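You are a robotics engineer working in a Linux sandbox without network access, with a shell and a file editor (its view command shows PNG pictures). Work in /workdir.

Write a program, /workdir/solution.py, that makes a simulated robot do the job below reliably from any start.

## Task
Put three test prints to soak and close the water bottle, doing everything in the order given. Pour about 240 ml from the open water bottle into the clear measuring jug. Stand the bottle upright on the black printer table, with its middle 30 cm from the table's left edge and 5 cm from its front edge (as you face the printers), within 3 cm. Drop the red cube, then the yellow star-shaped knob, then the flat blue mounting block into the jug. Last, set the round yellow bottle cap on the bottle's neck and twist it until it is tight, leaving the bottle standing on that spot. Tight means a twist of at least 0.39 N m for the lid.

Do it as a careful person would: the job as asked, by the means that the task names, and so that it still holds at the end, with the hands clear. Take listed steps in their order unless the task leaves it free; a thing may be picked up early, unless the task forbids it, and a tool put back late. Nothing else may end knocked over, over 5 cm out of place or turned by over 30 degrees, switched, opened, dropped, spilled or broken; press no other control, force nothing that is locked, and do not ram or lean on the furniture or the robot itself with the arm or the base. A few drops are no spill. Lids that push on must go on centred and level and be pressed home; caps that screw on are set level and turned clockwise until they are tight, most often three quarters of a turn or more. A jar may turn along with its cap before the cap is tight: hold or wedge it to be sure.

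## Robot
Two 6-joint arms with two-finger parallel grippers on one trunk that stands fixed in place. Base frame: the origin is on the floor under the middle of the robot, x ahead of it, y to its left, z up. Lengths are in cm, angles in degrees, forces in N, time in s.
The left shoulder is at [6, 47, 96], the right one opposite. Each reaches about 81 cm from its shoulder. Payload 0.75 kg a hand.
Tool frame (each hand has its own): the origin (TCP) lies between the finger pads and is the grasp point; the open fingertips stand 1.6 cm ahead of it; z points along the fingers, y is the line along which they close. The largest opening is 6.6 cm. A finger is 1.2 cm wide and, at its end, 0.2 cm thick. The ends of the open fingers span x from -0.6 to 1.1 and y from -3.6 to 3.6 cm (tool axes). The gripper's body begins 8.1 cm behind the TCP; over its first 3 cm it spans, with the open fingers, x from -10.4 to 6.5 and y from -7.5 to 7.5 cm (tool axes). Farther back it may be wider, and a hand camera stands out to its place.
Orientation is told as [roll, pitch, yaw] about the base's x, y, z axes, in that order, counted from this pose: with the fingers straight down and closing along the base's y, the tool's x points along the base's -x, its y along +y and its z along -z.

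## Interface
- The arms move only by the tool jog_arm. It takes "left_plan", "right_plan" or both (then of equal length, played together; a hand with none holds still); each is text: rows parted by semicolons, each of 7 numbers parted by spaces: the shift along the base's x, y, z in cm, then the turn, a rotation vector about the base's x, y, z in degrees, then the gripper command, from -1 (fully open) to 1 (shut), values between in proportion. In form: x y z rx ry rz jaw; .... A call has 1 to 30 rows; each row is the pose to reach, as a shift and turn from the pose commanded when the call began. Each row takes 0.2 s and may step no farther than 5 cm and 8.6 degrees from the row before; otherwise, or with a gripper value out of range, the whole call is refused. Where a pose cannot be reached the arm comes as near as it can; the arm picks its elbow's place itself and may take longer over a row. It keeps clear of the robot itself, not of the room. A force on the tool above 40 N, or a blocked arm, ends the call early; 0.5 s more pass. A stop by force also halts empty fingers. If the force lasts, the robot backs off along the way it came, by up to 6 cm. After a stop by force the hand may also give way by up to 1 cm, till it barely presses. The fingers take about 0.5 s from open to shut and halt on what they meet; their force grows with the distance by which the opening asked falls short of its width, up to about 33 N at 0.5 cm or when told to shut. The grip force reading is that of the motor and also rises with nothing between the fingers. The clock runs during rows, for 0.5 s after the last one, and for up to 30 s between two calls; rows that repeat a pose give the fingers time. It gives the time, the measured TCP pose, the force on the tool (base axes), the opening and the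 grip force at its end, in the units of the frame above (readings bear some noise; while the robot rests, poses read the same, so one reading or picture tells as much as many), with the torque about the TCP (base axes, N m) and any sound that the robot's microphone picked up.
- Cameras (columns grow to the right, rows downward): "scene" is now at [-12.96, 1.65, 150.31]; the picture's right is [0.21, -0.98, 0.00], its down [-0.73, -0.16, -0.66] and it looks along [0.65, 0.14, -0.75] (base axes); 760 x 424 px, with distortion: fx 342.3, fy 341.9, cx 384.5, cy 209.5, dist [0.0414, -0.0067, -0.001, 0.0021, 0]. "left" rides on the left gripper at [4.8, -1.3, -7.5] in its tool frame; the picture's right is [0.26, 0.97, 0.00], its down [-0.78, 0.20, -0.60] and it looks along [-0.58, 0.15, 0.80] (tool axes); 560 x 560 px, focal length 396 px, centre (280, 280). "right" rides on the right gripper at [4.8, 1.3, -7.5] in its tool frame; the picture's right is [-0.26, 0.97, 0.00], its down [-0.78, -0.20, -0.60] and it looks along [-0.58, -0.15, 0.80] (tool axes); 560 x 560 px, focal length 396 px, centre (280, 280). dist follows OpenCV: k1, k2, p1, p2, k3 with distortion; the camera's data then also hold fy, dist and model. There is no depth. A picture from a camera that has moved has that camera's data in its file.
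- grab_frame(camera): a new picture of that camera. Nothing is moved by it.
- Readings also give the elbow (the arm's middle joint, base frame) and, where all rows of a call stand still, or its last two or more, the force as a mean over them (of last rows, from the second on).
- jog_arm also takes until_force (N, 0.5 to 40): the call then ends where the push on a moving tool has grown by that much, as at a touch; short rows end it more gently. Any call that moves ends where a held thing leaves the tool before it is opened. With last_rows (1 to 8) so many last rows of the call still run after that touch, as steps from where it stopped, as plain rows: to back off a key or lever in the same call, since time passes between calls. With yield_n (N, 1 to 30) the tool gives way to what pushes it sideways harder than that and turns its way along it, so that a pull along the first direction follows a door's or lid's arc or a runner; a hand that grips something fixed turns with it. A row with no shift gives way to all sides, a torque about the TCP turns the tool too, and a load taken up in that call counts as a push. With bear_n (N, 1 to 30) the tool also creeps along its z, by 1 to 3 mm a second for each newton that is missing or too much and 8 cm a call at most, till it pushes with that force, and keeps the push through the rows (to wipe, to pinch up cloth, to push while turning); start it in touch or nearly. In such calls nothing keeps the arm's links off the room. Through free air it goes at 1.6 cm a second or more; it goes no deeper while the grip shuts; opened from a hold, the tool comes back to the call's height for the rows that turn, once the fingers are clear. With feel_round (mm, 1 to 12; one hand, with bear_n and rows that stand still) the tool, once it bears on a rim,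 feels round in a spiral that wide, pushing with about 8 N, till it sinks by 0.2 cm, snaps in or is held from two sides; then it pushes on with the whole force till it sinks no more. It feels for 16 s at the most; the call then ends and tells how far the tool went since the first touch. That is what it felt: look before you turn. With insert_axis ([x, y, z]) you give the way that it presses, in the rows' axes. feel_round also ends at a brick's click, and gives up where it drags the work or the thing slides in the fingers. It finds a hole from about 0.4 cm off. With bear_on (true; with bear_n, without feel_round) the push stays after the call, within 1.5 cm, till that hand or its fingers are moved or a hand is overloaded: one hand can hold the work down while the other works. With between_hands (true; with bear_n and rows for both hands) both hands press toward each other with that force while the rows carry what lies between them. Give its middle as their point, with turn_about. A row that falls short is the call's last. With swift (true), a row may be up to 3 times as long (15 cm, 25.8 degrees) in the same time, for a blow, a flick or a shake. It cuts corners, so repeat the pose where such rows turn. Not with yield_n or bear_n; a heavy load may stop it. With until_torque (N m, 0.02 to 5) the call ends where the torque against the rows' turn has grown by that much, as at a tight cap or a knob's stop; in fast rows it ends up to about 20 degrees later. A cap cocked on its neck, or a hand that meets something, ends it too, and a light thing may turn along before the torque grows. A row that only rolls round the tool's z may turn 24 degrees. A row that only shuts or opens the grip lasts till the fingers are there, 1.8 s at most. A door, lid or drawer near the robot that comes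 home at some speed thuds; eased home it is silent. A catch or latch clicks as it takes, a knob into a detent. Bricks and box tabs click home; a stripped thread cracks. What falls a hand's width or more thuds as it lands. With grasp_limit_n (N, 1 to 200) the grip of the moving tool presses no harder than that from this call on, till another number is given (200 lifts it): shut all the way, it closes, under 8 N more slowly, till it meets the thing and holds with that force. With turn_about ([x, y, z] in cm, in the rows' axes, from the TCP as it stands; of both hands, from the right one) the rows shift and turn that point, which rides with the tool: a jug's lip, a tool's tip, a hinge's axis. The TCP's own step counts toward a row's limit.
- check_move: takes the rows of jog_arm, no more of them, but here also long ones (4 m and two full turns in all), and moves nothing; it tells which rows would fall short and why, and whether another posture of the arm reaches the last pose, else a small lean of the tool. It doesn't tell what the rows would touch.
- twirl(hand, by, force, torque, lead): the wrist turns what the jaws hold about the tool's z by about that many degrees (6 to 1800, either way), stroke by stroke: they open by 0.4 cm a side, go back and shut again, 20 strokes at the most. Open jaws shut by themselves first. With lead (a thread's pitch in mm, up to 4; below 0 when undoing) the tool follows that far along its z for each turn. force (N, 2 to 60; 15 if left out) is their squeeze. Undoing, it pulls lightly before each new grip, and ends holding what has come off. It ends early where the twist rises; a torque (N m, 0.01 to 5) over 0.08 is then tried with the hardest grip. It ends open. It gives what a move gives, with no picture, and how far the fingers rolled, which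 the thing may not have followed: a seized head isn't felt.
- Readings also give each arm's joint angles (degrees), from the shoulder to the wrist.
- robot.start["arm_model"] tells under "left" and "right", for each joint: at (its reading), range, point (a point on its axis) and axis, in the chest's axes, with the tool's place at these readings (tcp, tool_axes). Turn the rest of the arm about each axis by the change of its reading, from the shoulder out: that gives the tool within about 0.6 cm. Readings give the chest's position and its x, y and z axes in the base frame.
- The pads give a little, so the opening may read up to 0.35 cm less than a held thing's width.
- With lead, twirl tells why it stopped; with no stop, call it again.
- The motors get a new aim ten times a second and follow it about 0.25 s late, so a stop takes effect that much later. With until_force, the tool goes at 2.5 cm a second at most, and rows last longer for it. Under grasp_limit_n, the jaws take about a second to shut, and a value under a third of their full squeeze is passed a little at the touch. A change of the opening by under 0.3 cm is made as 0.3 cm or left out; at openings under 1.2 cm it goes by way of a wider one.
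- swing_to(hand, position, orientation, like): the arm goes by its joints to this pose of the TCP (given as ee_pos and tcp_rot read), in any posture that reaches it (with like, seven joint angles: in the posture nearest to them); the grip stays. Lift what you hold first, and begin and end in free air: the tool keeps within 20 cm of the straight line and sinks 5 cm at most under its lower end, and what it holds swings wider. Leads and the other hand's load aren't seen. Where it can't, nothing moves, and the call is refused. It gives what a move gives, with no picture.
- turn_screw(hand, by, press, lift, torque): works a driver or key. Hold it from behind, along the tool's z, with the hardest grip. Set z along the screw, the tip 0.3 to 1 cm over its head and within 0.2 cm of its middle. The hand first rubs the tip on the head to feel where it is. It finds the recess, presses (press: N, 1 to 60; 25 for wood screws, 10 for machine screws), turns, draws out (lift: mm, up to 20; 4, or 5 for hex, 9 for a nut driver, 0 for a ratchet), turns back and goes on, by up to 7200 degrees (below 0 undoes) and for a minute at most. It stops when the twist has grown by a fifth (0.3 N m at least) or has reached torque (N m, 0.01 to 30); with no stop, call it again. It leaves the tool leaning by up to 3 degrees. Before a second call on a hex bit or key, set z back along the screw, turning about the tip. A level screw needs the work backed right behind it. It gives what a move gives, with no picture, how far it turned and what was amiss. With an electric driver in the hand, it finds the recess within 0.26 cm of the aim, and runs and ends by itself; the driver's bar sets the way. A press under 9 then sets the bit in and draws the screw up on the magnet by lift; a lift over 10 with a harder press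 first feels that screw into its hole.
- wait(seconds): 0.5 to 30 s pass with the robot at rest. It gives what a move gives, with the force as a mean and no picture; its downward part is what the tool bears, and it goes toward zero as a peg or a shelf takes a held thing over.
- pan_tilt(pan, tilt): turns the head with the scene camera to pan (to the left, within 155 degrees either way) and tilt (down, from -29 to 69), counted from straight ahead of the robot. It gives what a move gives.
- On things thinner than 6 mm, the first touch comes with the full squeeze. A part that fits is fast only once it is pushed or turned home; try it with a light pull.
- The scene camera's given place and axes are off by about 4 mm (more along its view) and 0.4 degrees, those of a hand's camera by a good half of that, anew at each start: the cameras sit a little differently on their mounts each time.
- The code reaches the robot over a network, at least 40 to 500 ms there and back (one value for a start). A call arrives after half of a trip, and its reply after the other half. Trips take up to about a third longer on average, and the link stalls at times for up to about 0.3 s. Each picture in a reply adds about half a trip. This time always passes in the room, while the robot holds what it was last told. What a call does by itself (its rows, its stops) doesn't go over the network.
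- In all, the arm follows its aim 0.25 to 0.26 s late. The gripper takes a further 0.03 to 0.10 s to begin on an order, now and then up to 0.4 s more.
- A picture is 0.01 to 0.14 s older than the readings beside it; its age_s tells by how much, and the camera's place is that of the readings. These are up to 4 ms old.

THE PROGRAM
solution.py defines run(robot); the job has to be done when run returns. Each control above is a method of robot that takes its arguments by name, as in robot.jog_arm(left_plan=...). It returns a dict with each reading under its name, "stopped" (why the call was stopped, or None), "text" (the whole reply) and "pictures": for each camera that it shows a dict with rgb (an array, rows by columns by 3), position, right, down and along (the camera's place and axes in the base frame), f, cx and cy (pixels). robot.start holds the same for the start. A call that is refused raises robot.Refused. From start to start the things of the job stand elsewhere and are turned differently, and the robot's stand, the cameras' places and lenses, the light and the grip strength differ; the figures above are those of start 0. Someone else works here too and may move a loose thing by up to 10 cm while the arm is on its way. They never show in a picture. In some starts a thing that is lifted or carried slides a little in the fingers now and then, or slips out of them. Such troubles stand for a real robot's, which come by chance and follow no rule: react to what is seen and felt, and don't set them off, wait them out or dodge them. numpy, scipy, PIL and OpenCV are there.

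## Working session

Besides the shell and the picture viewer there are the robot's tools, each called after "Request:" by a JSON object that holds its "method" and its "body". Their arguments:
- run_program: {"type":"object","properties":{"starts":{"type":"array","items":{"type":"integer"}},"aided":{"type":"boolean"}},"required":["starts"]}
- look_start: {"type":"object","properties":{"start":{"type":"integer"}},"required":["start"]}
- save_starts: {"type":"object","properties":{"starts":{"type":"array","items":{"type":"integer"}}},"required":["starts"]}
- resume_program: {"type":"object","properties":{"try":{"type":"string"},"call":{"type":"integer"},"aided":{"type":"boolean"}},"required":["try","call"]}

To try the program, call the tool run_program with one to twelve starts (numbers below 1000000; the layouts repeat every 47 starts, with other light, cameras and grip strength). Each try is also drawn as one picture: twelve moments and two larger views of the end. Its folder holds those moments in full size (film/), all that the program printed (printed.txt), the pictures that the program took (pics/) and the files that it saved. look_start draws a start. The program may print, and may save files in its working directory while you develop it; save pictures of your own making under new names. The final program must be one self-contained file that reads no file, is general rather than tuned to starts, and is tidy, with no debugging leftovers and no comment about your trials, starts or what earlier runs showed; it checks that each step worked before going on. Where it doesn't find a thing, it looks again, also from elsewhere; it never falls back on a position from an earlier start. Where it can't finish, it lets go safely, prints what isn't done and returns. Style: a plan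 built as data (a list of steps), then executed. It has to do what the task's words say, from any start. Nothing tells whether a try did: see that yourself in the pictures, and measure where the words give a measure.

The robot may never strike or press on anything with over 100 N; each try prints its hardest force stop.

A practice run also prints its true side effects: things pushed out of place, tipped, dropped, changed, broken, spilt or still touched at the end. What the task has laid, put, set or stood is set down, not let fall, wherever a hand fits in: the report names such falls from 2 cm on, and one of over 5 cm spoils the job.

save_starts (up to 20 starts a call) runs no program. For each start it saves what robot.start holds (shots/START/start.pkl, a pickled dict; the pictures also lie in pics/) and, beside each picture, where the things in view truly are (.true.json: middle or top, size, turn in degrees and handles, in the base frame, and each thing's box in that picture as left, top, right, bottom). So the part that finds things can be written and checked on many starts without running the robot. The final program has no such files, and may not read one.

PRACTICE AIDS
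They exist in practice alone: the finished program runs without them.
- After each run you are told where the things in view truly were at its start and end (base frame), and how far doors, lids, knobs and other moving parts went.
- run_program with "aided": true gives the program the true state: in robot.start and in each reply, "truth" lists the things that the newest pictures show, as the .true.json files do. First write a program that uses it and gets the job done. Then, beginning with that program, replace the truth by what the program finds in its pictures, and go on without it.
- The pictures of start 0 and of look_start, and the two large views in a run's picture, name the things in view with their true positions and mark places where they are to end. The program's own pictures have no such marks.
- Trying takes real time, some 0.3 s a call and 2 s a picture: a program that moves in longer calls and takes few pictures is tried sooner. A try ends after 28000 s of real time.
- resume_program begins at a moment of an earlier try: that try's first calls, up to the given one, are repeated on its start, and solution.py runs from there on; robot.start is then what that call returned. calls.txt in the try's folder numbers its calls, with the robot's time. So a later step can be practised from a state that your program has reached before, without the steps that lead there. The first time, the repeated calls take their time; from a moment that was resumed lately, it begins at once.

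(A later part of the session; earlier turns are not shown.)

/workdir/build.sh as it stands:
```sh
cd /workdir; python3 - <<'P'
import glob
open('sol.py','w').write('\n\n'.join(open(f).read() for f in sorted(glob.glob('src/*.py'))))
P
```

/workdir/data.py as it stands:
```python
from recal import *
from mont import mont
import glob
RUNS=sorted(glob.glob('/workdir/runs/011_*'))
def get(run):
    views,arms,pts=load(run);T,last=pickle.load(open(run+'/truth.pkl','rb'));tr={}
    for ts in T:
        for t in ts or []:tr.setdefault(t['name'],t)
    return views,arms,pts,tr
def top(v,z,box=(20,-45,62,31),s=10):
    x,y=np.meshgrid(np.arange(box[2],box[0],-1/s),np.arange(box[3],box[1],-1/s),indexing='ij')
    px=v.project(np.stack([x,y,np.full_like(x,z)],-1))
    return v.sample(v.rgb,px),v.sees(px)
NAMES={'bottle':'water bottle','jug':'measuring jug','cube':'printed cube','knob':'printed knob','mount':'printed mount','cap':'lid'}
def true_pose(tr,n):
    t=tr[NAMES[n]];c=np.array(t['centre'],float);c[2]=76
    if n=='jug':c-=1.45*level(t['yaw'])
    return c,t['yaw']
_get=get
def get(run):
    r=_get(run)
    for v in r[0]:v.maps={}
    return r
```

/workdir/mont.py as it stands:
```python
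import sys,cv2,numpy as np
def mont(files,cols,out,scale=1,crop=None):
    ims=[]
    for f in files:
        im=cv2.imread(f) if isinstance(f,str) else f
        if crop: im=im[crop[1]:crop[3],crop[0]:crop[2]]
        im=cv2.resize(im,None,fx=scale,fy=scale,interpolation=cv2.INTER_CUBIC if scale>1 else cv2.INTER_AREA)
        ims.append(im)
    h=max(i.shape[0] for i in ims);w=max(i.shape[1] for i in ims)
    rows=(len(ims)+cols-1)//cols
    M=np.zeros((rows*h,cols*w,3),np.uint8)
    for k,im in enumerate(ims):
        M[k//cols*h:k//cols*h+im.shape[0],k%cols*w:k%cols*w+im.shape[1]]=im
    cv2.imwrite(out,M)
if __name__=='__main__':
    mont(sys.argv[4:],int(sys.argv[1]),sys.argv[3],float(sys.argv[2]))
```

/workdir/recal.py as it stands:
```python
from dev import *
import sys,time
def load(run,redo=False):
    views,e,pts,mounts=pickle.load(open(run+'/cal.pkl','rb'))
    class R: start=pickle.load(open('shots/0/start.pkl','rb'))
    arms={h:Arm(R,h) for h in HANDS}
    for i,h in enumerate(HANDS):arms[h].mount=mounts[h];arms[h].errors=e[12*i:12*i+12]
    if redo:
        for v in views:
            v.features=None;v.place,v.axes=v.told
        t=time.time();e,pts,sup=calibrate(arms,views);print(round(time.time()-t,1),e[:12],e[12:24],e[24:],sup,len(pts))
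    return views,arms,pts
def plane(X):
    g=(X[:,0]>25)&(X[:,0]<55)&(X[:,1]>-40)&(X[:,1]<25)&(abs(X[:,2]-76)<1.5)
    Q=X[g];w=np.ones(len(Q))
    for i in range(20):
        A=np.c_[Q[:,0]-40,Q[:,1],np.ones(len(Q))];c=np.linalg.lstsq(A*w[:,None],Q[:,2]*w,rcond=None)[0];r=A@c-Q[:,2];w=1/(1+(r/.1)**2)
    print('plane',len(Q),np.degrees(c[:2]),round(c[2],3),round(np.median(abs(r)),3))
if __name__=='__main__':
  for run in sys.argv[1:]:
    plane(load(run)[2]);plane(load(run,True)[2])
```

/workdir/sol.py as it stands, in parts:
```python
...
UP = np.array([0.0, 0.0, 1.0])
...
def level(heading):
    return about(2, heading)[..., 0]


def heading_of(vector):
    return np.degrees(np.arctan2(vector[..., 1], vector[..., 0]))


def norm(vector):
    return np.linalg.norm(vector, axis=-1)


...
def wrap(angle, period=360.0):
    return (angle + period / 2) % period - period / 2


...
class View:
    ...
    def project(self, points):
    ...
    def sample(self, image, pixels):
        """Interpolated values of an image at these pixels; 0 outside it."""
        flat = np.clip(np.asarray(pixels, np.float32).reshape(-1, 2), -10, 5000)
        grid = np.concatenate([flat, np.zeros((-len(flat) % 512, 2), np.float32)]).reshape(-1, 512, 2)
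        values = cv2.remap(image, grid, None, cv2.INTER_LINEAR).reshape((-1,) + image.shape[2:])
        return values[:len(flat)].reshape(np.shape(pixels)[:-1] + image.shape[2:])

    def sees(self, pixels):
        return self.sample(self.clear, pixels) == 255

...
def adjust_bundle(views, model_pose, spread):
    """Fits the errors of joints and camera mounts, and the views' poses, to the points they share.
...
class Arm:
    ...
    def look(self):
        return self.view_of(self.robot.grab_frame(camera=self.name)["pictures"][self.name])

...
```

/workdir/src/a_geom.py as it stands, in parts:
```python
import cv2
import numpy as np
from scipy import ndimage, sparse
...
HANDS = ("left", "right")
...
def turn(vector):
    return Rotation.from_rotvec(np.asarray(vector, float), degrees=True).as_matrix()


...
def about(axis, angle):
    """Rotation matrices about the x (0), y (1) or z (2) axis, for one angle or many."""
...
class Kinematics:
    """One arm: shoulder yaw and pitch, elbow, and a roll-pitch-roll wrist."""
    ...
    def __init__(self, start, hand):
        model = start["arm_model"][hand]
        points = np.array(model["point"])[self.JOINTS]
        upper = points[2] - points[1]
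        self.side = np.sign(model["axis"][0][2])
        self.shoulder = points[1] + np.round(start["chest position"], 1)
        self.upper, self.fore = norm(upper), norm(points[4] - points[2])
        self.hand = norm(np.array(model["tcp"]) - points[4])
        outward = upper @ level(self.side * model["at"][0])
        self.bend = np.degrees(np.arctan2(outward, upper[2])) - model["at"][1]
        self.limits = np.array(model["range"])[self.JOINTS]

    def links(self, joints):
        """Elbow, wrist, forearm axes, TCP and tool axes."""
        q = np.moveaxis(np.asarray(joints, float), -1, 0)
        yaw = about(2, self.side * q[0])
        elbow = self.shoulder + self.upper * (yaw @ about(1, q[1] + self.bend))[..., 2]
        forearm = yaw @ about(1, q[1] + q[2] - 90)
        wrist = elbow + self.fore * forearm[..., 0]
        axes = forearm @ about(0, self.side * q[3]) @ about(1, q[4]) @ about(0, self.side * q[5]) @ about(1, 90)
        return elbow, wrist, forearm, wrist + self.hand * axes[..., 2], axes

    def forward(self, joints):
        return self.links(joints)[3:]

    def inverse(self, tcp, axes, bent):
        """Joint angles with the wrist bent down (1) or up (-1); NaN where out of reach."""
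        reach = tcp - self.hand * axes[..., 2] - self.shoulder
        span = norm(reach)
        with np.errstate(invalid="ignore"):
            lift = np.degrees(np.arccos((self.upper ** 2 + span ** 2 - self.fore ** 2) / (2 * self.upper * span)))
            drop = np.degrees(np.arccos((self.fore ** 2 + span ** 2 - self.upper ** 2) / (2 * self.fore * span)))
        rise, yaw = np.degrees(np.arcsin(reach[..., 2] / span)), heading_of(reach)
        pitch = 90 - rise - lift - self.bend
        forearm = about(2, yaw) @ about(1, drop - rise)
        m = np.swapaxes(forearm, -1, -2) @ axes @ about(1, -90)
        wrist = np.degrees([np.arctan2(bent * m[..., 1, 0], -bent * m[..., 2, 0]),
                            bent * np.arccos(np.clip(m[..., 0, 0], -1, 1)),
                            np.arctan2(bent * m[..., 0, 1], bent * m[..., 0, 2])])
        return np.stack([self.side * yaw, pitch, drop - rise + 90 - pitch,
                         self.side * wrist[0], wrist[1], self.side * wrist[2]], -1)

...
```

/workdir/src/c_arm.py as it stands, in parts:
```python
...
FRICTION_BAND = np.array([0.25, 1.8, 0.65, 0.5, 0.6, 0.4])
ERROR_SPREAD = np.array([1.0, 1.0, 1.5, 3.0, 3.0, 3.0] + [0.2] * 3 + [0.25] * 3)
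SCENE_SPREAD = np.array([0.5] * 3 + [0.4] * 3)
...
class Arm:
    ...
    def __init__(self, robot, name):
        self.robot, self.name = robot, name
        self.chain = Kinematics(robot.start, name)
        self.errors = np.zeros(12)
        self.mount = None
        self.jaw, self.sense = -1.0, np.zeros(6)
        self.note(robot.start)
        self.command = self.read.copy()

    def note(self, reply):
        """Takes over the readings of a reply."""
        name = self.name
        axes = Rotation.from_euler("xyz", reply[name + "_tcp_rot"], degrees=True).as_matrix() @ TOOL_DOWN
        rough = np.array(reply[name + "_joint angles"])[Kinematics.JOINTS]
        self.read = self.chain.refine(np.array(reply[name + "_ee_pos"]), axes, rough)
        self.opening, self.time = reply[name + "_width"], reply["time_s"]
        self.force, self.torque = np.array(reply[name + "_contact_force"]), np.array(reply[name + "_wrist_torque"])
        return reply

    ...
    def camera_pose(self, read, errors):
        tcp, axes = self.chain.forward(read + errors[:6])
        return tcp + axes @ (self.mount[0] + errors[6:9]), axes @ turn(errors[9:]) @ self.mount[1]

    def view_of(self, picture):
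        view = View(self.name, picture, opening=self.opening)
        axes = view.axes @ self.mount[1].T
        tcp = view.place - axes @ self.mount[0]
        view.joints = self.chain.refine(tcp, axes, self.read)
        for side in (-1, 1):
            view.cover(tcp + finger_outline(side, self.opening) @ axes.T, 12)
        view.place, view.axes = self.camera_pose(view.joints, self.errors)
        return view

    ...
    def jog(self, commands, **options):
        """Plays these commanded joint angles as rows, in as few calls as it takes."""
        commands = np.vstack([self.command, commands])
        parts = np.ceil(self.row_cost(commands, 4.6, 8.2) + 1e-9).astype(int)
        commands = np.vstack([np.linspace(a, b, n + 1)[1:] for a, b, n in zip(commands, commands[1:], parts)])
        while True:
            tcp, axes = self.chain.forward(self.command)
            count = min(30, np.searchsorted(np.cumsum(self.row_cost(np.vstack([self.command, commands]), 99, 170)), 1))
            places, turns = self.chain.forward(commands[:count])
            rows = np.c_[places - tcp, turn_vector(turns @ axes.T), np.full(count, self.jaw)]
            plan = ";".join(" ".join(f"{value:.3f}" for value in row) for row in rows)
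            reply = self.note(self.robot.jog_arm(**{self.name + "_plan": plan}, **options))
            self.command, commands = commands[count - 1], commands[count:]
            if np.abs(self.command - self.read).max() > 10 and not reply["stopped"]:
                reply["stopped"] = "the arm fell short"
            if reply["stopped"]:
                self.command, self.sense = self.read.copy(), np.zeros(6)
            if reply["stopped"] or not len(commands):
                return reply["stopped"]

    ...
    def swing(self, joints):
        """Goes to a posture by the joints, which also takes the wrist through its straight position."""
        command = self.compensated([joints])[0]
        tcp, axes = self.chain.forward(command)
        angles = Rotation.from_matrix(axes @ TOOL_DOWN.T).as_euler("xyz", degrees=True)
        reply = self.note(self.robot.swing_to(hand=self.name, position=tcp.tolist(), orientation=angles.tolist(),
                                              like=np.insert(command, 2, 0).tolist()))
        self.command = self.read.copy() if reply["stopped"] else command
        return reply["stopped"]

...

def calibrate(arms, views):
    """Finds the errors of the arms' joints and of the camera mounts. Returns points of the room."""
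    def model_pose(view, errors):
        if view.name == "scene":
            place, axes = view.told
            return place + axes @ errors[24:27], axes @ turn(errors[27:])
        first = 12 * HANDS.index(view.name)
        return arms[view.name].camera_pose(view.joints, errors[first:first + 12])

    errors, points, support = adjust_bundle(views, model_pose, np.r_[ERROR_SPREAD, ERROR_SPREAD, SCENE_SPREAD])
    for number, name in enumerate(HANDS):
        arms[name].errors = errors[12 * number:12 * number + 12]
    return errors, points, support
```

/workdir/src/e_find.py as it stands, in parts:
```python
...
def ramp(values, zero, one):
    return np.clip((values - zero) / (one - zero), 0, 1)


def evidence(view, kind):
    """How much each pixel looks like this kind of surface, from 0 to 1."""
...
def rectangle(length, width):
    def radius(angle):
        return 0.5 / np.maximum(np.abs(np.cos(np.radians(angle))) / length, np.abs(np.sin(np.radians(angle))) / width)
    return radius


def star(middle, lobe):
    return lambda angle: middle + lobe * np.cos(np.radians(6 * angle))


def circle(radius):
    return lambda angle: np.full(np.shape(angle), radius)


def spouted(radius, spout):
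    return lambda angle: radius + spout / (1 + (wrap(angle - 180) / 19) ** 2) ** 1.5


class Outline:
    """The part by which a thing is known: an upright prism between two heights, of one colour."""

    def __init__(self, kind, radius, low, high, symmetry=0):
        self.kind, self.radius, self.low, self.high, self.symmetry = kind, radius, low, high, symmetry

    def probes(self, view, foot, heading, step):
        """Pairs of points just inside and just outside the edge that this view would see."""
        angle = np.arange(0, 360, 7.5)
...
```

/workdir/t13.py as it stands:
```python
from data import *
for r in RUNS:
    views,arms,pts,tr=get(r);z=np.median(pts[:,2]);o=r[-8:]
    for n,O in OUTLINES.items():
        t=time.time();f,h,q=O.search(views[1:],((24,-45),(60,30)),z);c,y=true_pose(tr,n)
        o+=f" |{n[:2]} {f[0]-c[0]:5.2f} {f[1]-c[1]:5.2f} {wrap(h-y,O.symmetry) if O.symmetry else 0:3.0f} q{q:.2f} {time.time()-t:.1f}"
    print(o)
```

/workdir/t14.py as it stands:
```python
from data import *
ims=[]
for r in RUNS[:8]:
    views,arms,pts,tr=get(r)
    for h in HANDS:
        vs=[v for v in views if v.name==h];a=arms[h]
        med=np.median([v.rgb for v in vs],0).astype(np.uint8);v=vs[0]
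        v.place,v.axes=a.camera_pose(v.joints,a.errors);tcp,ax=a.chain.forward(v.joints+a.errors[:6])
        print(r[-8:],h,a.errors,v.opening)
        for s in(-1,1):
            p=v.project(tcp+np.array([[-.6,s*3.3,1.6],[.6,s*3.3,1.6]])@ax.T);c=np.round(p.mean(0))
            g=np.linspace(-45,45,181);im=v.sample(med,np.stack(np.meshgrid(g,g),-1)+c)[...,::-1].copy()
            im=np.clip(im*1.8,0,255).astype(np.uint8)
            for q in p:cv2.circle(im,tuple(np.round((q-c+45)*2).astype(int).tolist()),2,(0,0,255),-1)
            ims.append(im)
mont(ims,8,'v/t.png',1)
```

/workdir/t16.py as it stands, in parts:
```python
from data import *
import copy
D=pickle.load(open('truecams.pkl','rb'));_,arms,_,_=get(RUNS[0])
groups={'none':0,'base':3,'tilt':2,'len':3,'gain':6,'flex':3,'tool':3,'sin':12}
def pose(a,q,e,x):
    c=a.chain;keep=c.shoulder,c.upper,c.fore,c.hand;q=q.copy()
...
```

```bash
cd /workdir && python3 - <<'E'
import re
def sub(f,a,b,n=1):
    s=open(f).read();assert a in s,(f,a);open(f,'w').write(s.replace(a,b) if n==0 else s.replace(a,b,n))
f='src/a_geom.py'
sub(f,'import cv2\n','import copy\n\nimport cv2\n')
sub(f,'''        self.limits = np.array(model["range"])[self.JOINTS]
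''','''        self.limits = np.array(model["range"])[self.JOINTS]
        self.base = np.eye(3)

    def displaced(self, shift, lean):
        """The same arm with its base shifted, and leaning about x and y."""
        chain = copy.copy(self)
        chain.shoulder, chain.base = self.shoulder + shift, turn([*lean, 0])
        return chain
''')
sub(f,'yaw = about(2, self.side * q[0])','yaw = self.base @ about(2, self.side * q[0])')
sub(f,'reach = tcp - self.hand * axes[..., 2] - self.shoulder','reach = (tcp - self.hand * axes[..., 2] - self.shoulder) @ self.base')
sub(f,'forearm = about(2, yaw) @ about(1, drop - rise)','forearm = self.base @ about(2, yaw) @ about(1, drop - rise)')
f='src/c_arm.py'
sub(f,'ERROR_SPREAD = np.array([1.0, 1.0, 1.5, 3.0, 3.0, 3.0] + [0.2] * 3 + [0.25] * 3)','''# How far off an arm may be: six joints, the camera's place and axes, the base's place and lean.
ERROR_SPREAD = np.array([1.0, 0.7, 0.7, 3.0, 3.0, 3.0] + [0.2] * 3 + [0.2] * 3 + [0.6, 0.3, 0.1, 0.25, 0.25])''')
sub(f,'''        self.chain = Kinematics(robot.start, name)
        self.errors = np.zeros(12)
''','''        self.chain = self.nominal = Kinematics(robot.start, name)
        self.errors = np.zeros(len(ERROR_SPREAD))
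''')
sub(f,'self.read = self.chain.refine','self.read = self.nominal.refine')
sub(f,'''        tcp, axes = self.chain.forward(read + errors[:6])
        return tcp + axes @ (self.mount[0] + errors[6:9]), axes @ turn(errors[9:]) @ self.mount[1]
''','''        tcp, axes = self.nominal.displaced(errors[12:15], errors[15:]).forward(read + errors[:6])
        return tcp + axes @ (self.mount[0] + errors[6:9]), axes @ turn(errors[9:12]) @ self.mount[1]

    def correct(self, errors):
        self.errors, self.chain = errors, self.nominal.displaced(errors[12:15], errors[15:])
''')
sub(f,'view.joints = self.chain.refine','view.joints = self.nominal.refine')
sub(f,'tcp, axes = self.chain.forward(self.command)','tcp, axes = self.nominal.forward(self.command)')
sub(f,'places, turns = self.chain.forward(commands[:count])','places, turns = self.nominal.forward(commands[:count])')
sub(f,'tcp, axes = self.chain.forward(command)','tcp, axes = self.nominal.forward(command)')
s=open(f).read();i=s.index('def calibrate(')
s=s[:i]+'''def calibrate(arms, views):
    """Finds the errors of the arms and cameras. Returns points of the table top."""
    size = len(ERROR_SPREAD)
    share = {"left": slice(0, size), "right": slice(size, 2 * size), "scene": slice(2 * size, None)}

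    def model_pose(view, errors):
        own = errors[share[view.name]]
        if view.name == "scene":
            place, axes = view.told
            return place + axes @ own[:3], axes @ turn(own[3:])
        return arms[view.name].camera_pose(view.joints, own)

    errors, points, support = adjust_bundle(views, model_pose, np.r_[ERROR_SPREAD, ERROR_SPREAD, SCENE_SPREAD])
    for name in HANDS:
        arms[name].correct(errors[share[name]])
    return errors, points, support
'''
open(f,'w').write(s)
sub('recal.py','arms[h].errors=e[12*i:12*i+12]','arms[h].correct(e[17*i:17*i+17] if len(e)>30 else np.r_[e[12*i:12*i+12],np.zeros(5)])')
E
sh build.sh; cat > t17.py <<'E'
from data import *
for r in RUNS:
    views,arms,pts,tr=get(r);t=time.time()
    e,pts,sup=calibrate(arms,views);print(r[-8:],round(time.time()-t,1),e[:17],'\n            ',e[17:34],np.median(pts[:,2]).round(2))
    pickle.dump((views,e,pts,{h:arms[h].mount for h in HANDS}),open(r+'/cal.pkl','wb'))
E
python3 t17.py; python3 t13.py;python3 t14.py >/dev/null
```

```text
1_start0 4.9 [-0.53 -0.3   0.07  2.13  0.03 -1.17  0.05 -0.02 -0.11  0.04 -0.16  0.01  0.18  0.07 -0.04 -0.23  0.39] 
             [ 0.26 -0.2   0.22 -0.99 -1.57  4.44 -0.03 -0.07  0.15  0.07 -0.1   0.02 -0.54 -0.07  0.03 -0.16  0.09] 75.9
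_start17 4.6 [ 0.33  0.28 -0.17 -1.78 -0.39  0.74  0.18 -0.29 -0.31  0.    0.11  0.02 -0.36 -0.09 -0.01  0.05 -0.15] 
             [ 0.73 -0.05 -0.36 -1.74 -1.08  0.19  0.02  0.17  0.41 -0.08 -0.1  -0.01 -0.27  0.08  0.02 -0.25  0.18] 76.0
_start21 4.4 [-0.43 -0.14  0.28  1.87  1.8   1.29 -0.23  0.18  0.1  -0.07 -0.25 -0.02  0.44 -0.02  0.07 -0.05  0.03] 
             [ 0.2   0.39 -0.51 -1.11 -1.01 -0.97 -0.08 -0.09 -0.09 -0.09 -0.07  0.   -0.92 -0.03 -0.04 -0.04 -0.26] 75.98
_start28 3.9 [-0.6   0.01  0.18  0.96  0.07 -0.29 -0.15  0.1   0.08  0.08  0.2  -0.    0.24  0.12 -0.01 -0.06 -0.03] 
             [-0.56 -0.19  0.2   2.29 -3.19 -1.2  -0.44 -0.35  0.48 -0.22  0.03  0.01 -0.59  0.02 -0.01  0.04  0.07] 75.93
1_start3 5.2 [-0.    0.28 -0.73 -0.34 -0.2  -0.68 -0.37  0.14  0.27  0.16 -0.18 -0.   -0.26 -0.04 -0.12 -0.01  0.03] 
             [-0.33  0.17  0.37  1.38  0.28  0.71 -0.22  0.05  0.24 -0.15  0.16 -0.01  0.43  0.04  0.09  0.07 -0.36] 75.98
_start31 4.1 [ 0.95  0.1   0.1  -3.83  0.6   0.22 -0.01  0.16  0.05  0.16 -0.12 -0.01  0.15 -0.31  0.01  0.33 -0.17] 
             [ 0.62 -0.34 -0.17 -1.4   0.05  0.34 -0.42 -0.04  0.47 -0.17 -0.   -0.    0.14  0.28 -0.01 -0.11  0.41] 75.94
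_start33 4.4 [-1.09 -0.04 -0.08  4.25 -2.    2.2  -0.19 -0.04  0.11  0.11  0.1  -0.   -0.04  0.26 -0.01 -0.12 -0.04] 
             [-1.13  0.08 -0.13  2.72  0.47 -1.69  0.1  -0.32  0.15  0.12  0.05  0.02  0.34 -0.27 -0.01  0.22 -0.15] 76.01
_start40 4.5 [ 1.23  0.77 -0.05 -3.09 -2.39  1.82 -0.16 -0.15  0.49 -0.03  0.05  0.01 -0.77 -0.13  0.02  0.28 -0.68] 
             [-0.21  0.05 -0.41 -0.07  1.28 -5.03 -0.08 -0.05  0.41 -0.    0.01 -0.02  0.07  0.04 -0.02 -0.02  0.14] 75.93
_start45 4.6 [ 0.68  0.08 -0.31 -2.51  3.11  0.59 -0.39 -0.01  0.18 -0.   -0.02  0.01  0.63 -0.26 -0.08  0.26 -0.02] 
             [ 0.93  0.32 -0.04 -2.58  1.18  1.48 -0.13  0.03 -0.13 -0.03  0.03  0.    0.12  0.23  0.06 -0.12 -0.29] 76.0
1_start9 4.0 [ 0.81  0.14  0.09 -2.72  0.64 -2.08  0.16 -0.11 -0.3  -0.11  0.08  0.01  0.07  0.02  0.01  0.18 -0.18] 
             [-0.53 -0.18 -0.27  1.99  0.55  0.38 -0.06  0.05  0.23  0.36 -0.03 -0.    0.04 -0.11 -0.01  0.13  0.28] 75.98
1_start0 |bo 10.65 -43.59   0 q0.33 0.1 |ju  0.05 -0.14   0 q0.55 1.0 |cu -0.03 -0.11   1 q0.72 0.4 |kn -0.09 -0.14  -0 q0.56 0.2 |mo  0.11 -0.20  -0 q0.70 0.5 |ca -0.03 -0.26   0 q0.76 0.1
_start17 |bo -0.11  0.15   0 q0.50 0.1 |ju -0.02  0.11  -0 q0.53 1.0 |cu -0.04 -0.00  -1 q0.87 0.4 |kn -0.10  0.07  -1 q0.76 0.3 |mo  0.08  0.08   0 q0.82 0.5 |ca -0.19  0.03   0 q0.82 0.1
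_start21 |bo -0.36 -0.37   0 q0.38 0.1 |ju -0.28 -0.34  -1 q0.53 1.0 |cu -0.42 -0.37   1 q0.84 0.4 |kn -0.43 -0.38  -0 q0.57 0.3 |mo -0.24 -0.40  -0 q0.75 0.5 |ca -0.47 -0.37   0 q0.77 0.1
_start28 |bo  0.25  0.34   0 q0.39 0.1 |ju  0.17  0.32   0 q0.54 1.0 |cu  0.33  0.26  -1 q0.79 0.3 |kn  0.46  0.34   1 q0.59 0.3 |mo  0.39  0.28   0 q0.70 0.5 |ca  0.39  0.26   0 q0.81 0.1
1_start3 |bo  0.14  0.15   0 q0.36 0.1 |ju  0.22  0.19   1 q0.59 1.0 |cu  0.15  0.13   0 q0.67 0.4 |kn  0.10  0.19   0 q0.63 0.2 |mo  0.33  0.12   0 q0.60 0.3 |ca  0.06  0.16   0 q0.74 0.1
_start31 |bo  0.13  0.22   0 q0.33 0.1 |ju  0.09  0.24   1 q0.56 1.0 |cu  0.13  0.19   1 q0.83 0.3 |kn  0.09  0.13   0 q0.66 0.2 |mo  0.18  0.17   0 q0.62 0.4 |ca  0.22  0.12   0 q0.68 0.1
_start33 |bo  0.39 -0.30   0 q0.48 0.1 |ju  0.46 -0.18  -0 q0.60 1.0 |cu  0.57 -0.27  -0 q0.65 0.4 |kn  0.24 -0.34  -1 q0.62 0.2 |mo  0.39 -0.35  -1 q0.67 0.4 |ca  0.41 -0.28   0 q0.78 0.1
_start40 |bo -0.15 -0.20   0 q0.49 0.1 |ju  0.03 -0.20   0 q0.63 1.0 |cu -0.05 -0.16  -0 q0.87 0.4 |kn -0.25 -0.25  -1 q0.62 0.3 |mo -0.05 -0.30   0 q0.75 0.4 |ca -0.30 -0.18   0 q0.75 0.1
_start45 |bo -0.34  0.17   0 q0.40 0.1 |ju -0.22  0.17   0 q0.58 1.0 |cu -0.28  0.10   1 q0.80 0.3 |kn -0.28  0.17  -0 q0.57 0.2 |mo -0.15  0.11   0 q0.63 0.4 |ca -0.31  0.05   0 q0.82 0.1
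1_start9 |bo 16.18 -19.59   0 q0.26 0.1 |ju -0.23  0.13  -1 q0.57 1.0 |cu -0.23  0.17  -0 q0.71 0.3 |kn -0.25  0.18  -0 q0.67 0.3 |mo -0.16  0.15   0 q0.75 0.5 |ca -0.16  0.16   0 q0.82 0.1
```

View /workdir/v/t.png

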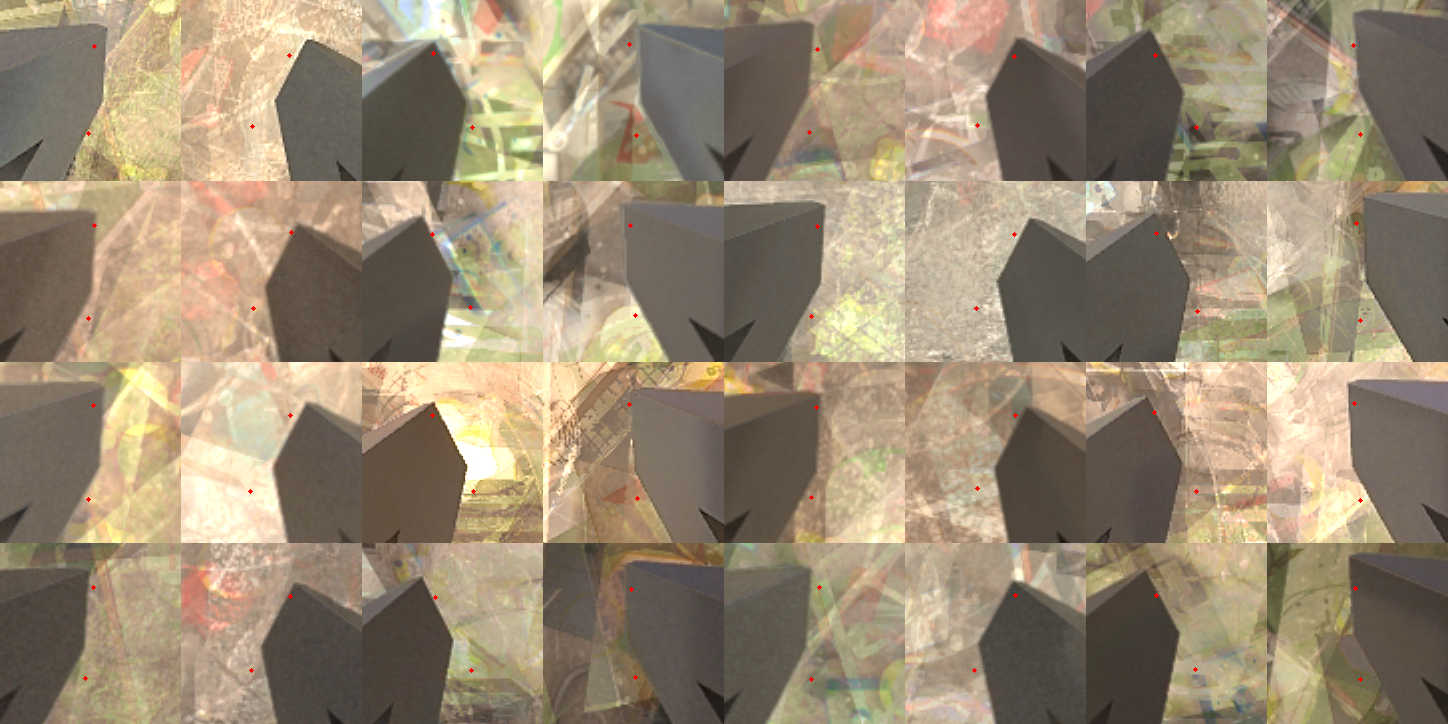

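```bash
cd /workdir && cat > t18.py <<'E'
from data import *
res={}
for r in RUNS:
    views,arms,pts,tr=get(r)
    for h in HANDS:
        vs=[v for v in views if v.name==h];a=arms[h]
        gs=[]
        for v in vs:
            g=np.log(cv2.GaussianBlur(v.grey.astype(np.float32),(0,0),1)+10);gs.append(np.minimum(np.hypot(*np.gradient(g)),.08))
        G=np.mean(gs,0).astype(np.float32);v=vs[0]
        for s in(-1,1):
            out=[]
            for e in(a.errors*0,a.errors):
                v.place,v.axes=a.camera_pose(v.joints,e);tcp,ax=a.nominal.displaced(e[12:15],e[15:]).forward(v.joints+e[:6])
                out.append(v.project(tcp+np.array([0,s*3.3,1.6])@ax.T))
            res.setdefault((h,s),[]).append((G,out,v.focal[0]))
ims=[]
for k,L in res.items():
    c=np.round(np.mean([o[0] for G,o,f in L],0)).astype(int);ref=L[1][0][c[1]-35:c[1]+45,c[0]-30:c[0]+30];M=[]
    for it in range(2):
        M=[];acc=[]
        for G,o,f in L:
            S=cv2.matchTemplate(G[c[1]-70:c[1]+80,c[0]-65:c[0]+65],ref,cv2.TM_CCOEFF_NORMED);y,x=np.unravel_index(S.argmax(),S.shape);M.append([x-35,y-35]);acc.append(G[c[1]-70+y:c[1]+10+y,c[0]-65+x:c[0]-5+x])
        ref=np.mean(acc,0)
    ims.append(cv2.cvtColor((ref*3000).astype(np.uint8),8))
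    M=np.array(M)+c;O=np.array([o for G,o,f in L]);print(k,'nominal',(M-O[:,0]).std(0),'cal',(M-O[:,1]).std(0),'\n',(M-O[:,1]-(M-O[:,1]).mean(0)).T.round(0))
print([f for G,o,f in L])
E
python3 t18.py
```

```text
('left', -1) nominal [5.56 6.97] cal [3.27 2.21] 
 [[ 5. -3. -0.  3.  4.  0. -3. -4.  3. -3.]
 [ 2.  1.  2. -2. -2.  4.  1.  1. -4. -2.]]
('left', 1) nominal [5.19 4.59] cal [3.38 1.71] 
 [[ 4. -3. -1.  3.  4.  1. -3. -6.  4. -3.]
 [-0. -1.  2. -0.  0.  3.  1. -0. -2. -3.]]
('right', -1) nominal [6.14 4.53] cal [2.65 2.26] 
 [[ 3. -0. -3.  2.  2. -1. -4. -3.  4.  1.]
 [ 3. -3. -0. -2.  3.  2.  0. -3.  1. -3.]]
('right', 1) nominal [7.2  6.31] cal [2.74 3.09] 
 [[ 4.  1. -3.  3.  0. -4. -3. -3.  3.  1.]
 [ 4. -2.  2. -4.  5. -0.  1. -4.  3. -3.]]
[np.float64(395.7), np.float64(395.7), np.float64(395.7), np.float64(395.7), np.float64(395.7), np.float64(395.7), np.float64(395.7), np.float64(395.7), np.float64(395.7), np.float64(395.7)]
```

```bash
cd /workdir && python3 - <<'E'
s=open('src/e_find.py').read()
i=s.index('class Outline:')
s=s[:i]+'''class Prism:
    """An upright part of a thing between two heights, with one kind of surface."""

    def __init__(self, kind, radius, low, high):
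        self.kind, self.radius, self.low, self.high = kind, radius, low, high

    def probes(self, view, foot, heading, step):
        """Pairs of points just inside and just outside the edge that this view would see."""
        angle = np.arange(0, 360, 7.5)
        inward = np.array([1, 0, -1])[:, None, None] * UP - level(angle + heading)
        edge = (foot + self.radius(angle)[:, None] * level(angle + heading)
                + np.linspace(self.low, self.high, 3)[:, None, None] * UP)
        if self.kind == "line":
            return np.vstack([edge[1], edge[1]]), np.vstack([edge[1] + 0.6 * inward[1], edge[1] - 0.6 * inward[1]])
        inward[..., 2] *= min(1, (self.high - self.low) / (2 * step))
        inner, outer = (edge + step * inward).reshape(-1, 3), (edge - step * inward).reshape(-1, 3)
        sight = (outer - view.place)[:, None]
        nearest = ((foot - view.place)[:2] @ sight[..., :2].mT) / norm(sight[..., :2]) ** 2
        ray = view.place - foot + sight * (nearest + np.linspace(-3, 3, 41) / norm(sight[..., :2]))[..., None]
        rise = (foot[2] + np.linspace(self.low, self.high, 9) - view.place[2]) / (sight[..., 2] + 1e-9)
        ray = np.concatenate([ray, view.place - foot + sight * rise[..., None]], 1)
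        hit = (np.abs(ray[..., 2] - (self.low + self.high) / 2) < (self.high - self.low) / 2 + 1e-6) & (
            norm(ray[..., :2]) < self.radius(heading_of(ray) - heading))
        return inner[~hit.any(1)], outer[~hit.any(1)]

    def contrast(self, view, foot, heading, step, shifts):
        """For each shift of the thing: the contrast across its edge, and how much of the edge is seen."""
        inner, outer = (view.project(points + shifts[:, None]) for points in self.probes(view, foot, heading, step))
        if not inner.size:
            return np.zeros((2, len(shifts)))
        seen, image = view.sees(inner) & view.sees(outer), evidence(view, self.kind)
        return np.array([((view.sample(image, inner) - view.sample(image, outer)) * seen).mean(1), seen.mean(1)])

    def shows_in(self, view, foot):
        rim = foot + self.high * UP + self.radius(0.0) * level(np.arange(0, 360, 30))
        return view.sees(view.project(rim)).any()

    def guesses(self, views, region, height, count):
        """The likeliest places in a region (lowest and highest x, y), by a rough look."""
        cells = np.stack(np.meshgrid(*(np.arange(a, b, 0.25) for a, b in zip(*region)), [height], indexing="ij"), -1)[:, :, 0]
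        radii = self.radius(np.arange(360.0))
        away = norm(np.indices((65, 65)).T - 32) * 0.25
        inside, around = away < radii.min(), np.abs(away - radii.max() - 0.8) < 0.3
        if self.kind == "line":
            inside, around = np.abs(away - radii.min()) < 0.2, np.abs(np.abs(away - radii.min()) - 0.8) < 0.2
        total, seen = 0, 0.2 * len(views)
        for view in views:
            pixels = view.project(cells + UP * (self.low + self.high) / 2)
            visible = view.sees(pixels)
            total, seen = total + view.sample(evidence(view, self.kind), pixels) * visible, seen + visible
        kernel = inside / inside.sum() - around / around.sum()
        score = cv2.filter2D(total / seen, -1, kernel, borderType=cv2.BORDER_CONSTANT)
        peaks = score == ndimage.maximum_filter(score, 9)
        return cells[peaks][np.argsort(-score[peaks])[:count]]


class Outline:
    """The parts by which a thing is known, and the turn after which it looks the same (0: round)."""

    def __init__(self, parts, symmetry=0):
        self.parts, self.symmetry = parts, symmetry

    def fit(self, views, foot, steps=(0.3, 0.15, 0.07)):
        """The place and heading near a guess that fit the pictures best, and how well (0 to 1)."""
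        pairs = [(part, view) for part in self.parts for view in views if part.shows_in(view, foot)]
        headings = np.arange(0, max(self.symmetry, 1), 15.0)
        heading, quality = 0.0, 0.0
        for step in steps if pairs else ():
            shifts = step * np.stack(np.meshgrid(np.arange(-3, 4), np.arange(-3, 4), [0]), -1).reshape(-1, 3)
            total, seen = np.sum([[part.contrast(view, foot, h, step, shifts) for h in headings]
                                  for part, view in pairs], 0).swapaxes(0, 1)
            score = total / np.maximum(seen, len(self.parts) * (0.5 + 0.2 * len(views)))
            weight = np.maximum(score - score.max() + 0.03 * abs(score.max()) + 1e-9, 0)
            best = headings[score.max(1).argmax()]
            heading = best + weight.sum(1) @ wrap(headings - best, self.symmetry or 360) / weight.sum()
            foot, quality = foot + weight.sum(0) @ shifts / weight.sum(), max(quality, score.max())
            headings = heading + (np.arange(-2, 3) * 15 * step if self.symmetry else np.zeros(1))
        return foot, heading, quality

    def search(self, views, region, height):
        rough = [self.fit(views, foot, (0.3,)) for foot in self.parts[0].guesses(views, region, height, 4)]
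        return self.fit(views, max(rough, key=lambda found: found[2])[0])


OUTLINES = {
    "bottle": Outline([Prism("yellow", circle(1.58), 19.7, 20.15), Prism("label", circle(3.2), 5.2, 11.0)]),
    "jug": Outline([Prism("line", spouted(5.9, 1.15), 14.4, 14.4)], 360),
    "cube": Outline([Prism("red", rectangle(3, 3), 0, 3)], 90),
    "knob": Outline([Prism("pale yellow", star(2.08, 0.32), 0, 1.2)], 60),
    "mount": Outline([Prism("blue", rectangle(5, 4), 0, 0.9)], 180),
    "cap": Outline([Prism("pale yellow", circle(1.6), 0, 1.3)]),
}
'''
s=s.replace('''        else:
            disc =''','''        elif kind == "label":
            found = np.maximum(ramp(green, 4.8, 5.3), ramp(green - np.maximum(red, blue), 0.15, 0.4) * ramp(green, 4.0, 4.5))
        else:
            disc =''')
open('src/e_find.py','w').write(s)
E
sh build.sh; python3 t13.py | cut -c1-100; cat > t19.py <<'E'
from data import *
from scipy.optimize import minimize
D=[get(r) for r in RUNS[1:8:2]]
def tune(n,k,mk,x0):
    O=OUTLINES[n];F=[]
    for views,arms,pts,tr in D:
        c,y=true_pose(tr,n);f,h,q=O.search(views[1:],((c[0]-9,c[1]-9),(c[0]+9,c[1]+9)),np.median(pts[:,2]));F.append((f,h,[v for v in views[1:] if O.parts[k].shows_in(v,f)]))
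    def c(x):
        p=mk(x);return -np.mean([np.divide(*np.sum([p.contrast(v,f,h,.12,np.zeros((1,3))) for v in vs],0)) for f,h,vs in F])
    s=minimize(c,x0,method='Nelder-Mead',options=dict(initial_simplex=np.vstack([x0,x0+np.eye(len(x0))*.15]),xatol=.01,fatol=.001,maxfev=150));print(n,c(x0),s.fun,s.x)
tune('bottle',0,lambda x:Prism('yellow',circle(x[0]),x[1],x[2]),np.array([1.58,19.7,20.15]))
tune('bottle',1,lambda x:Prism('label',circle(x[0]),x[1],x[2]),np.array([3.2,5.2,11]))
tune('knob',0,lambda x:Prism('pale yellow',star(x[0],x[1]),x[3],x[2]),np.array([2.08,.32,1.2,0]))
tune('mount',0,lambda x:Prism('blue',rectangle(x[0],x[1]),x[3],x[2]),np.array([5,4,.9,0]))
tune('cap',0,lambda x:Prism('pale yellow',circle(x[0]),x[2],x[1]),np.array([1.6,1.3,0]))
tune('jug',0,lambda x:Prism('line',spouted(x[0],x[1]),x[2],x[2]),np.array([5.9,1.15,14.4]))
E
python3 t19.py
```

```text
1_start0 |bo  0.11 -0.06   0 q0.30 0.3 |ju  0.05 -0.14   0 q0.55 0.8 |cu -0.03 -0.11   1 q0.72 0.6 |
_start17 |bo -0.12  0.14   0 q0.40 0.2 |ju -0.02  0.11  -0 q0.53 0.8 |cu -0.04 -0.00  -1 q0.88 0.6 |
_start21 |bo -0.38 -0.36   0 q0.31 0.2 |ju -0.28 -0.34  -1 q0.53 0.8 |cu -0.42 -0.37   0 q0.84 0.5 |
_start28 |bo  0.31  0.34   0 q0.34 0.2 |ju  0.17  0.32   0 q0.54 0.8 |cu  0.34  0.26  -1 q0.78 0.5 |
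1_start3 |bo  0.16  0.13   0 q0.33 0.2 |ju  0.22  0.19   1 q0.59 0.8 |cu  0.15  0.14   0 q0.68 0.6 |
_start31 |bo  0.16  0.22   0 q0.30 0.2 |ju  0.09  0.24   1 q0.56 0.9 |cu  0.13  0.19   1 q0.85 0.5 |
_start33 |bo  0.37 -0.30   0 q0.36 0.2 |ju  0.46 -0.18  -0 q0.60 0.9 |cu  0.57 -0.28  -0 q0.66 0.6 |
_start40 |bo -0.04 -0.20   0 q0.41 0.2 |ju  0.03 -0.20   0 q0.63 0.8 |cu -0.05 -0.16  -0 q0.88 0.6 |
_start45 |bo -0.18  0.17   0 q0.33 0.2 |ju -0.22  0.17   0 q0.58 0.9 |cu -0.28  0.10   1 q0.81 0.5 |
1_start9 |bo -0.18  0.15   0 q0.25 0.2 |ju -0.23  0.13  -1 q0.57 0.8 |cu -0.23  0.17  -0 q0.72 0.5 |
bottle -0.36713072521015744 -0.48104566917905184 [ 1.6  19.61 19.85]
bottle -0.2102277776190614 -0.2947701078421901 [ 3.3   5.57 11.04]
knob -0.4733021875081932 -0.5678414582587921 [2.24 0.23 1.18 0.18]
mount -0.537937447279232 -0.6857778325801893 [5.04 4.15 1.16 0.12]
cap -0.5243938055737898 -0.5724898785547329 [ 1.66  1.04 -0.03]
jug -0.5699070340335627 -0.6750621826117085 [ 5.85  1.18 14.47]
```

```bash
cd /workdir && python3 - <<'E'
s=open('src/e_find.py').read()
i=s.index('OUTLINES = {')
s=s[:i]+'''OUTLINES = {
    "bottle": Outline([Prism("yellow", circle(1.6), 19.55, 19.9), Prism("label", circle(3.25), 5.5, 11.05)]),
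    "jug": Outline([Prism("line", spouted(5.85, 1.18), 14.47, 14.47)], 360),
    "cube": Outline([Prism("red", rectangle(3, 3), 0, 3)], 90),
    "knob": Outline([Prism("pale yellow", star(2.18, 0.27), 0.1, 1.2)], 60),
    "mount": Outline([Prism("blue", rectangle(5, 4.05), 0.05, 1.2)], 180),
    "cap": Outline([Prism("pale yellow", circle(1.63), 0, 1.15)]),
}


def seen_at(views, points, image_of):
    """For each view its image's values at these points; NaN where they are hidden."""
    values = []
    for view in views:
        pixels = view.project(points)
        values.append(np.ma.array(view.sample(image_of(view), pixels).astype(float), mask=~view.sees(pixels)))
    return np.ma.stack(values)


def find_corner(views, height):
    """The table's front left corner and heading, from the bright lines that its edges make."""
    def edge(origin, heading, offsets, span):
        points = origin + offsets[:, None, None] * level(heading) + span[:, None] * level(heading + 90)
        values = seen_at(views, points, lambda view: evidence(view, "line"))
        profile = np.quantile(values.sum(0).filled(0) / (values.count(0) + 1), 0.3, axis=1)
        profile = profile - ndimage.grey_opening(profile, 15)
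        return profile.max(), offsets[profile.argmax()]

    ground = height * UP
    strength, front, heading = max(edge(ground, h, np.arange(19, 44, 0.1), np.arange(-28, 10, 1.0)) + (h,)
                                   for h in np.arange(-4, 4.1, 0.5))
    start = ground + front * level(heading)
    other, left = edge(start, heading + 90, np.arange(6, 36, 0.1), -np.arange(1, 18, 0.5))
    return start + left * level(heading + 90), heading, min(strength, other)
'''
open('src/e_find.py','w').write(s)
E
sh build.sh; cat > t20.py <<'E'
from data import *
for r in RUNS:
    views,arms,pts,tr=get(r);z=np.median(pts[:,2]);t=time.time()
    c,h,q=find_corner(views[1:],z);t=time.time()-t;o=np.array(tr['printer table']['top'])-[10,-17,0]
    f=OUTLINES['cap'].search(views[1:],((24,-45),(60,30)),z)[0]
    print(r[-8:],c-o,c-o-(f-true_pose(tr,'cap')[0]),h,round(q,2),round(t,1))
E
python3 t20.py
```

```text
1_start0 [ 0.1  0.2 -0.1] [0.14 0.44 0.  ] 0.0 0.1 0.2
_start17 [  0.03 -16.39  -0.  ] [  0.15 -16.44   0.  ] 0.5 0.12 0.2
_start21 [ 0.19  7.54 -0.02] [0.61 7.9  0.  ] -0.5 0.09 0.2
_start28 [ 0.19  4.12 -0.07] [-0.17  3.87  0.  ] 0.5 0.1 0.2
1_start3 [ 0.3   0.8  -0.02] [0.22 0.63 0.  ] 0.0 0.15 0.2
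_start31 [ 0.3   0.4  -0.06] [0.15 0.27 0.  ] 0.0 0.12 0.2
_start33 [0.78 0.23 0.01] [0.45 0.48 0.  ] -0.5 0.13 0.2
_start40 [ 0.    9.4  -0.07] [0.24 9.58 0.  ] 0.0 0.11 0.2
_start45 [-0.4   8.06 -0.  ] [-0.09  7.96  0.  ] 0.5 0.14 0.2
1_start9 [-0.1   1.2  -0.02] [0.08 1.04 0.  ] 0.0 0.09 0.2
```

```bash
cd /workdir && cat > t21.py <<'E'
from data import *
ims=[]
for r in RUNS:
    views,arms,pts,tr=get(r);z=np.median(pts[:,2]);o=np.array(tr['printer table']['top'])-[10,-17,0]
    x,y=np.meshgrid(np.arange(o[0]+26,o[0]-4,-.1),np.arange(o[1]+10,o[1]-8,-.1),indexing='ij');p=np.stack([x,y,np.full_like(x,z)],-1)
    L=lambda v:np.log(cv2.GaussianBlur(v.rgb.astype(np.float32),(0,0),1)+6)
    ch=seen_at(views,p,lambda v:L(v)[...,0]-L(v)[...,1]);br=seen_at(views,p,lambda v:L(v)[...,1]);ln=seen_at(views,p,lambda v:evidence(v,'line'))
    a=ramp(np.ma.median(ch,0).filled(0),-.05,.2);b=ramp(np.ma.median(br,0).filled(0),3.3,5.2);c=ramp(np.ma.median(ln,0).filled(0),0,1)
    ims.append(cv2.cvtColor((np.vstack([a,b,c])*255).astype(np.uint8),8))
mont(ims,10,'v/t.png',1)
E
python3 t21.py
```

```text
(no output)
```

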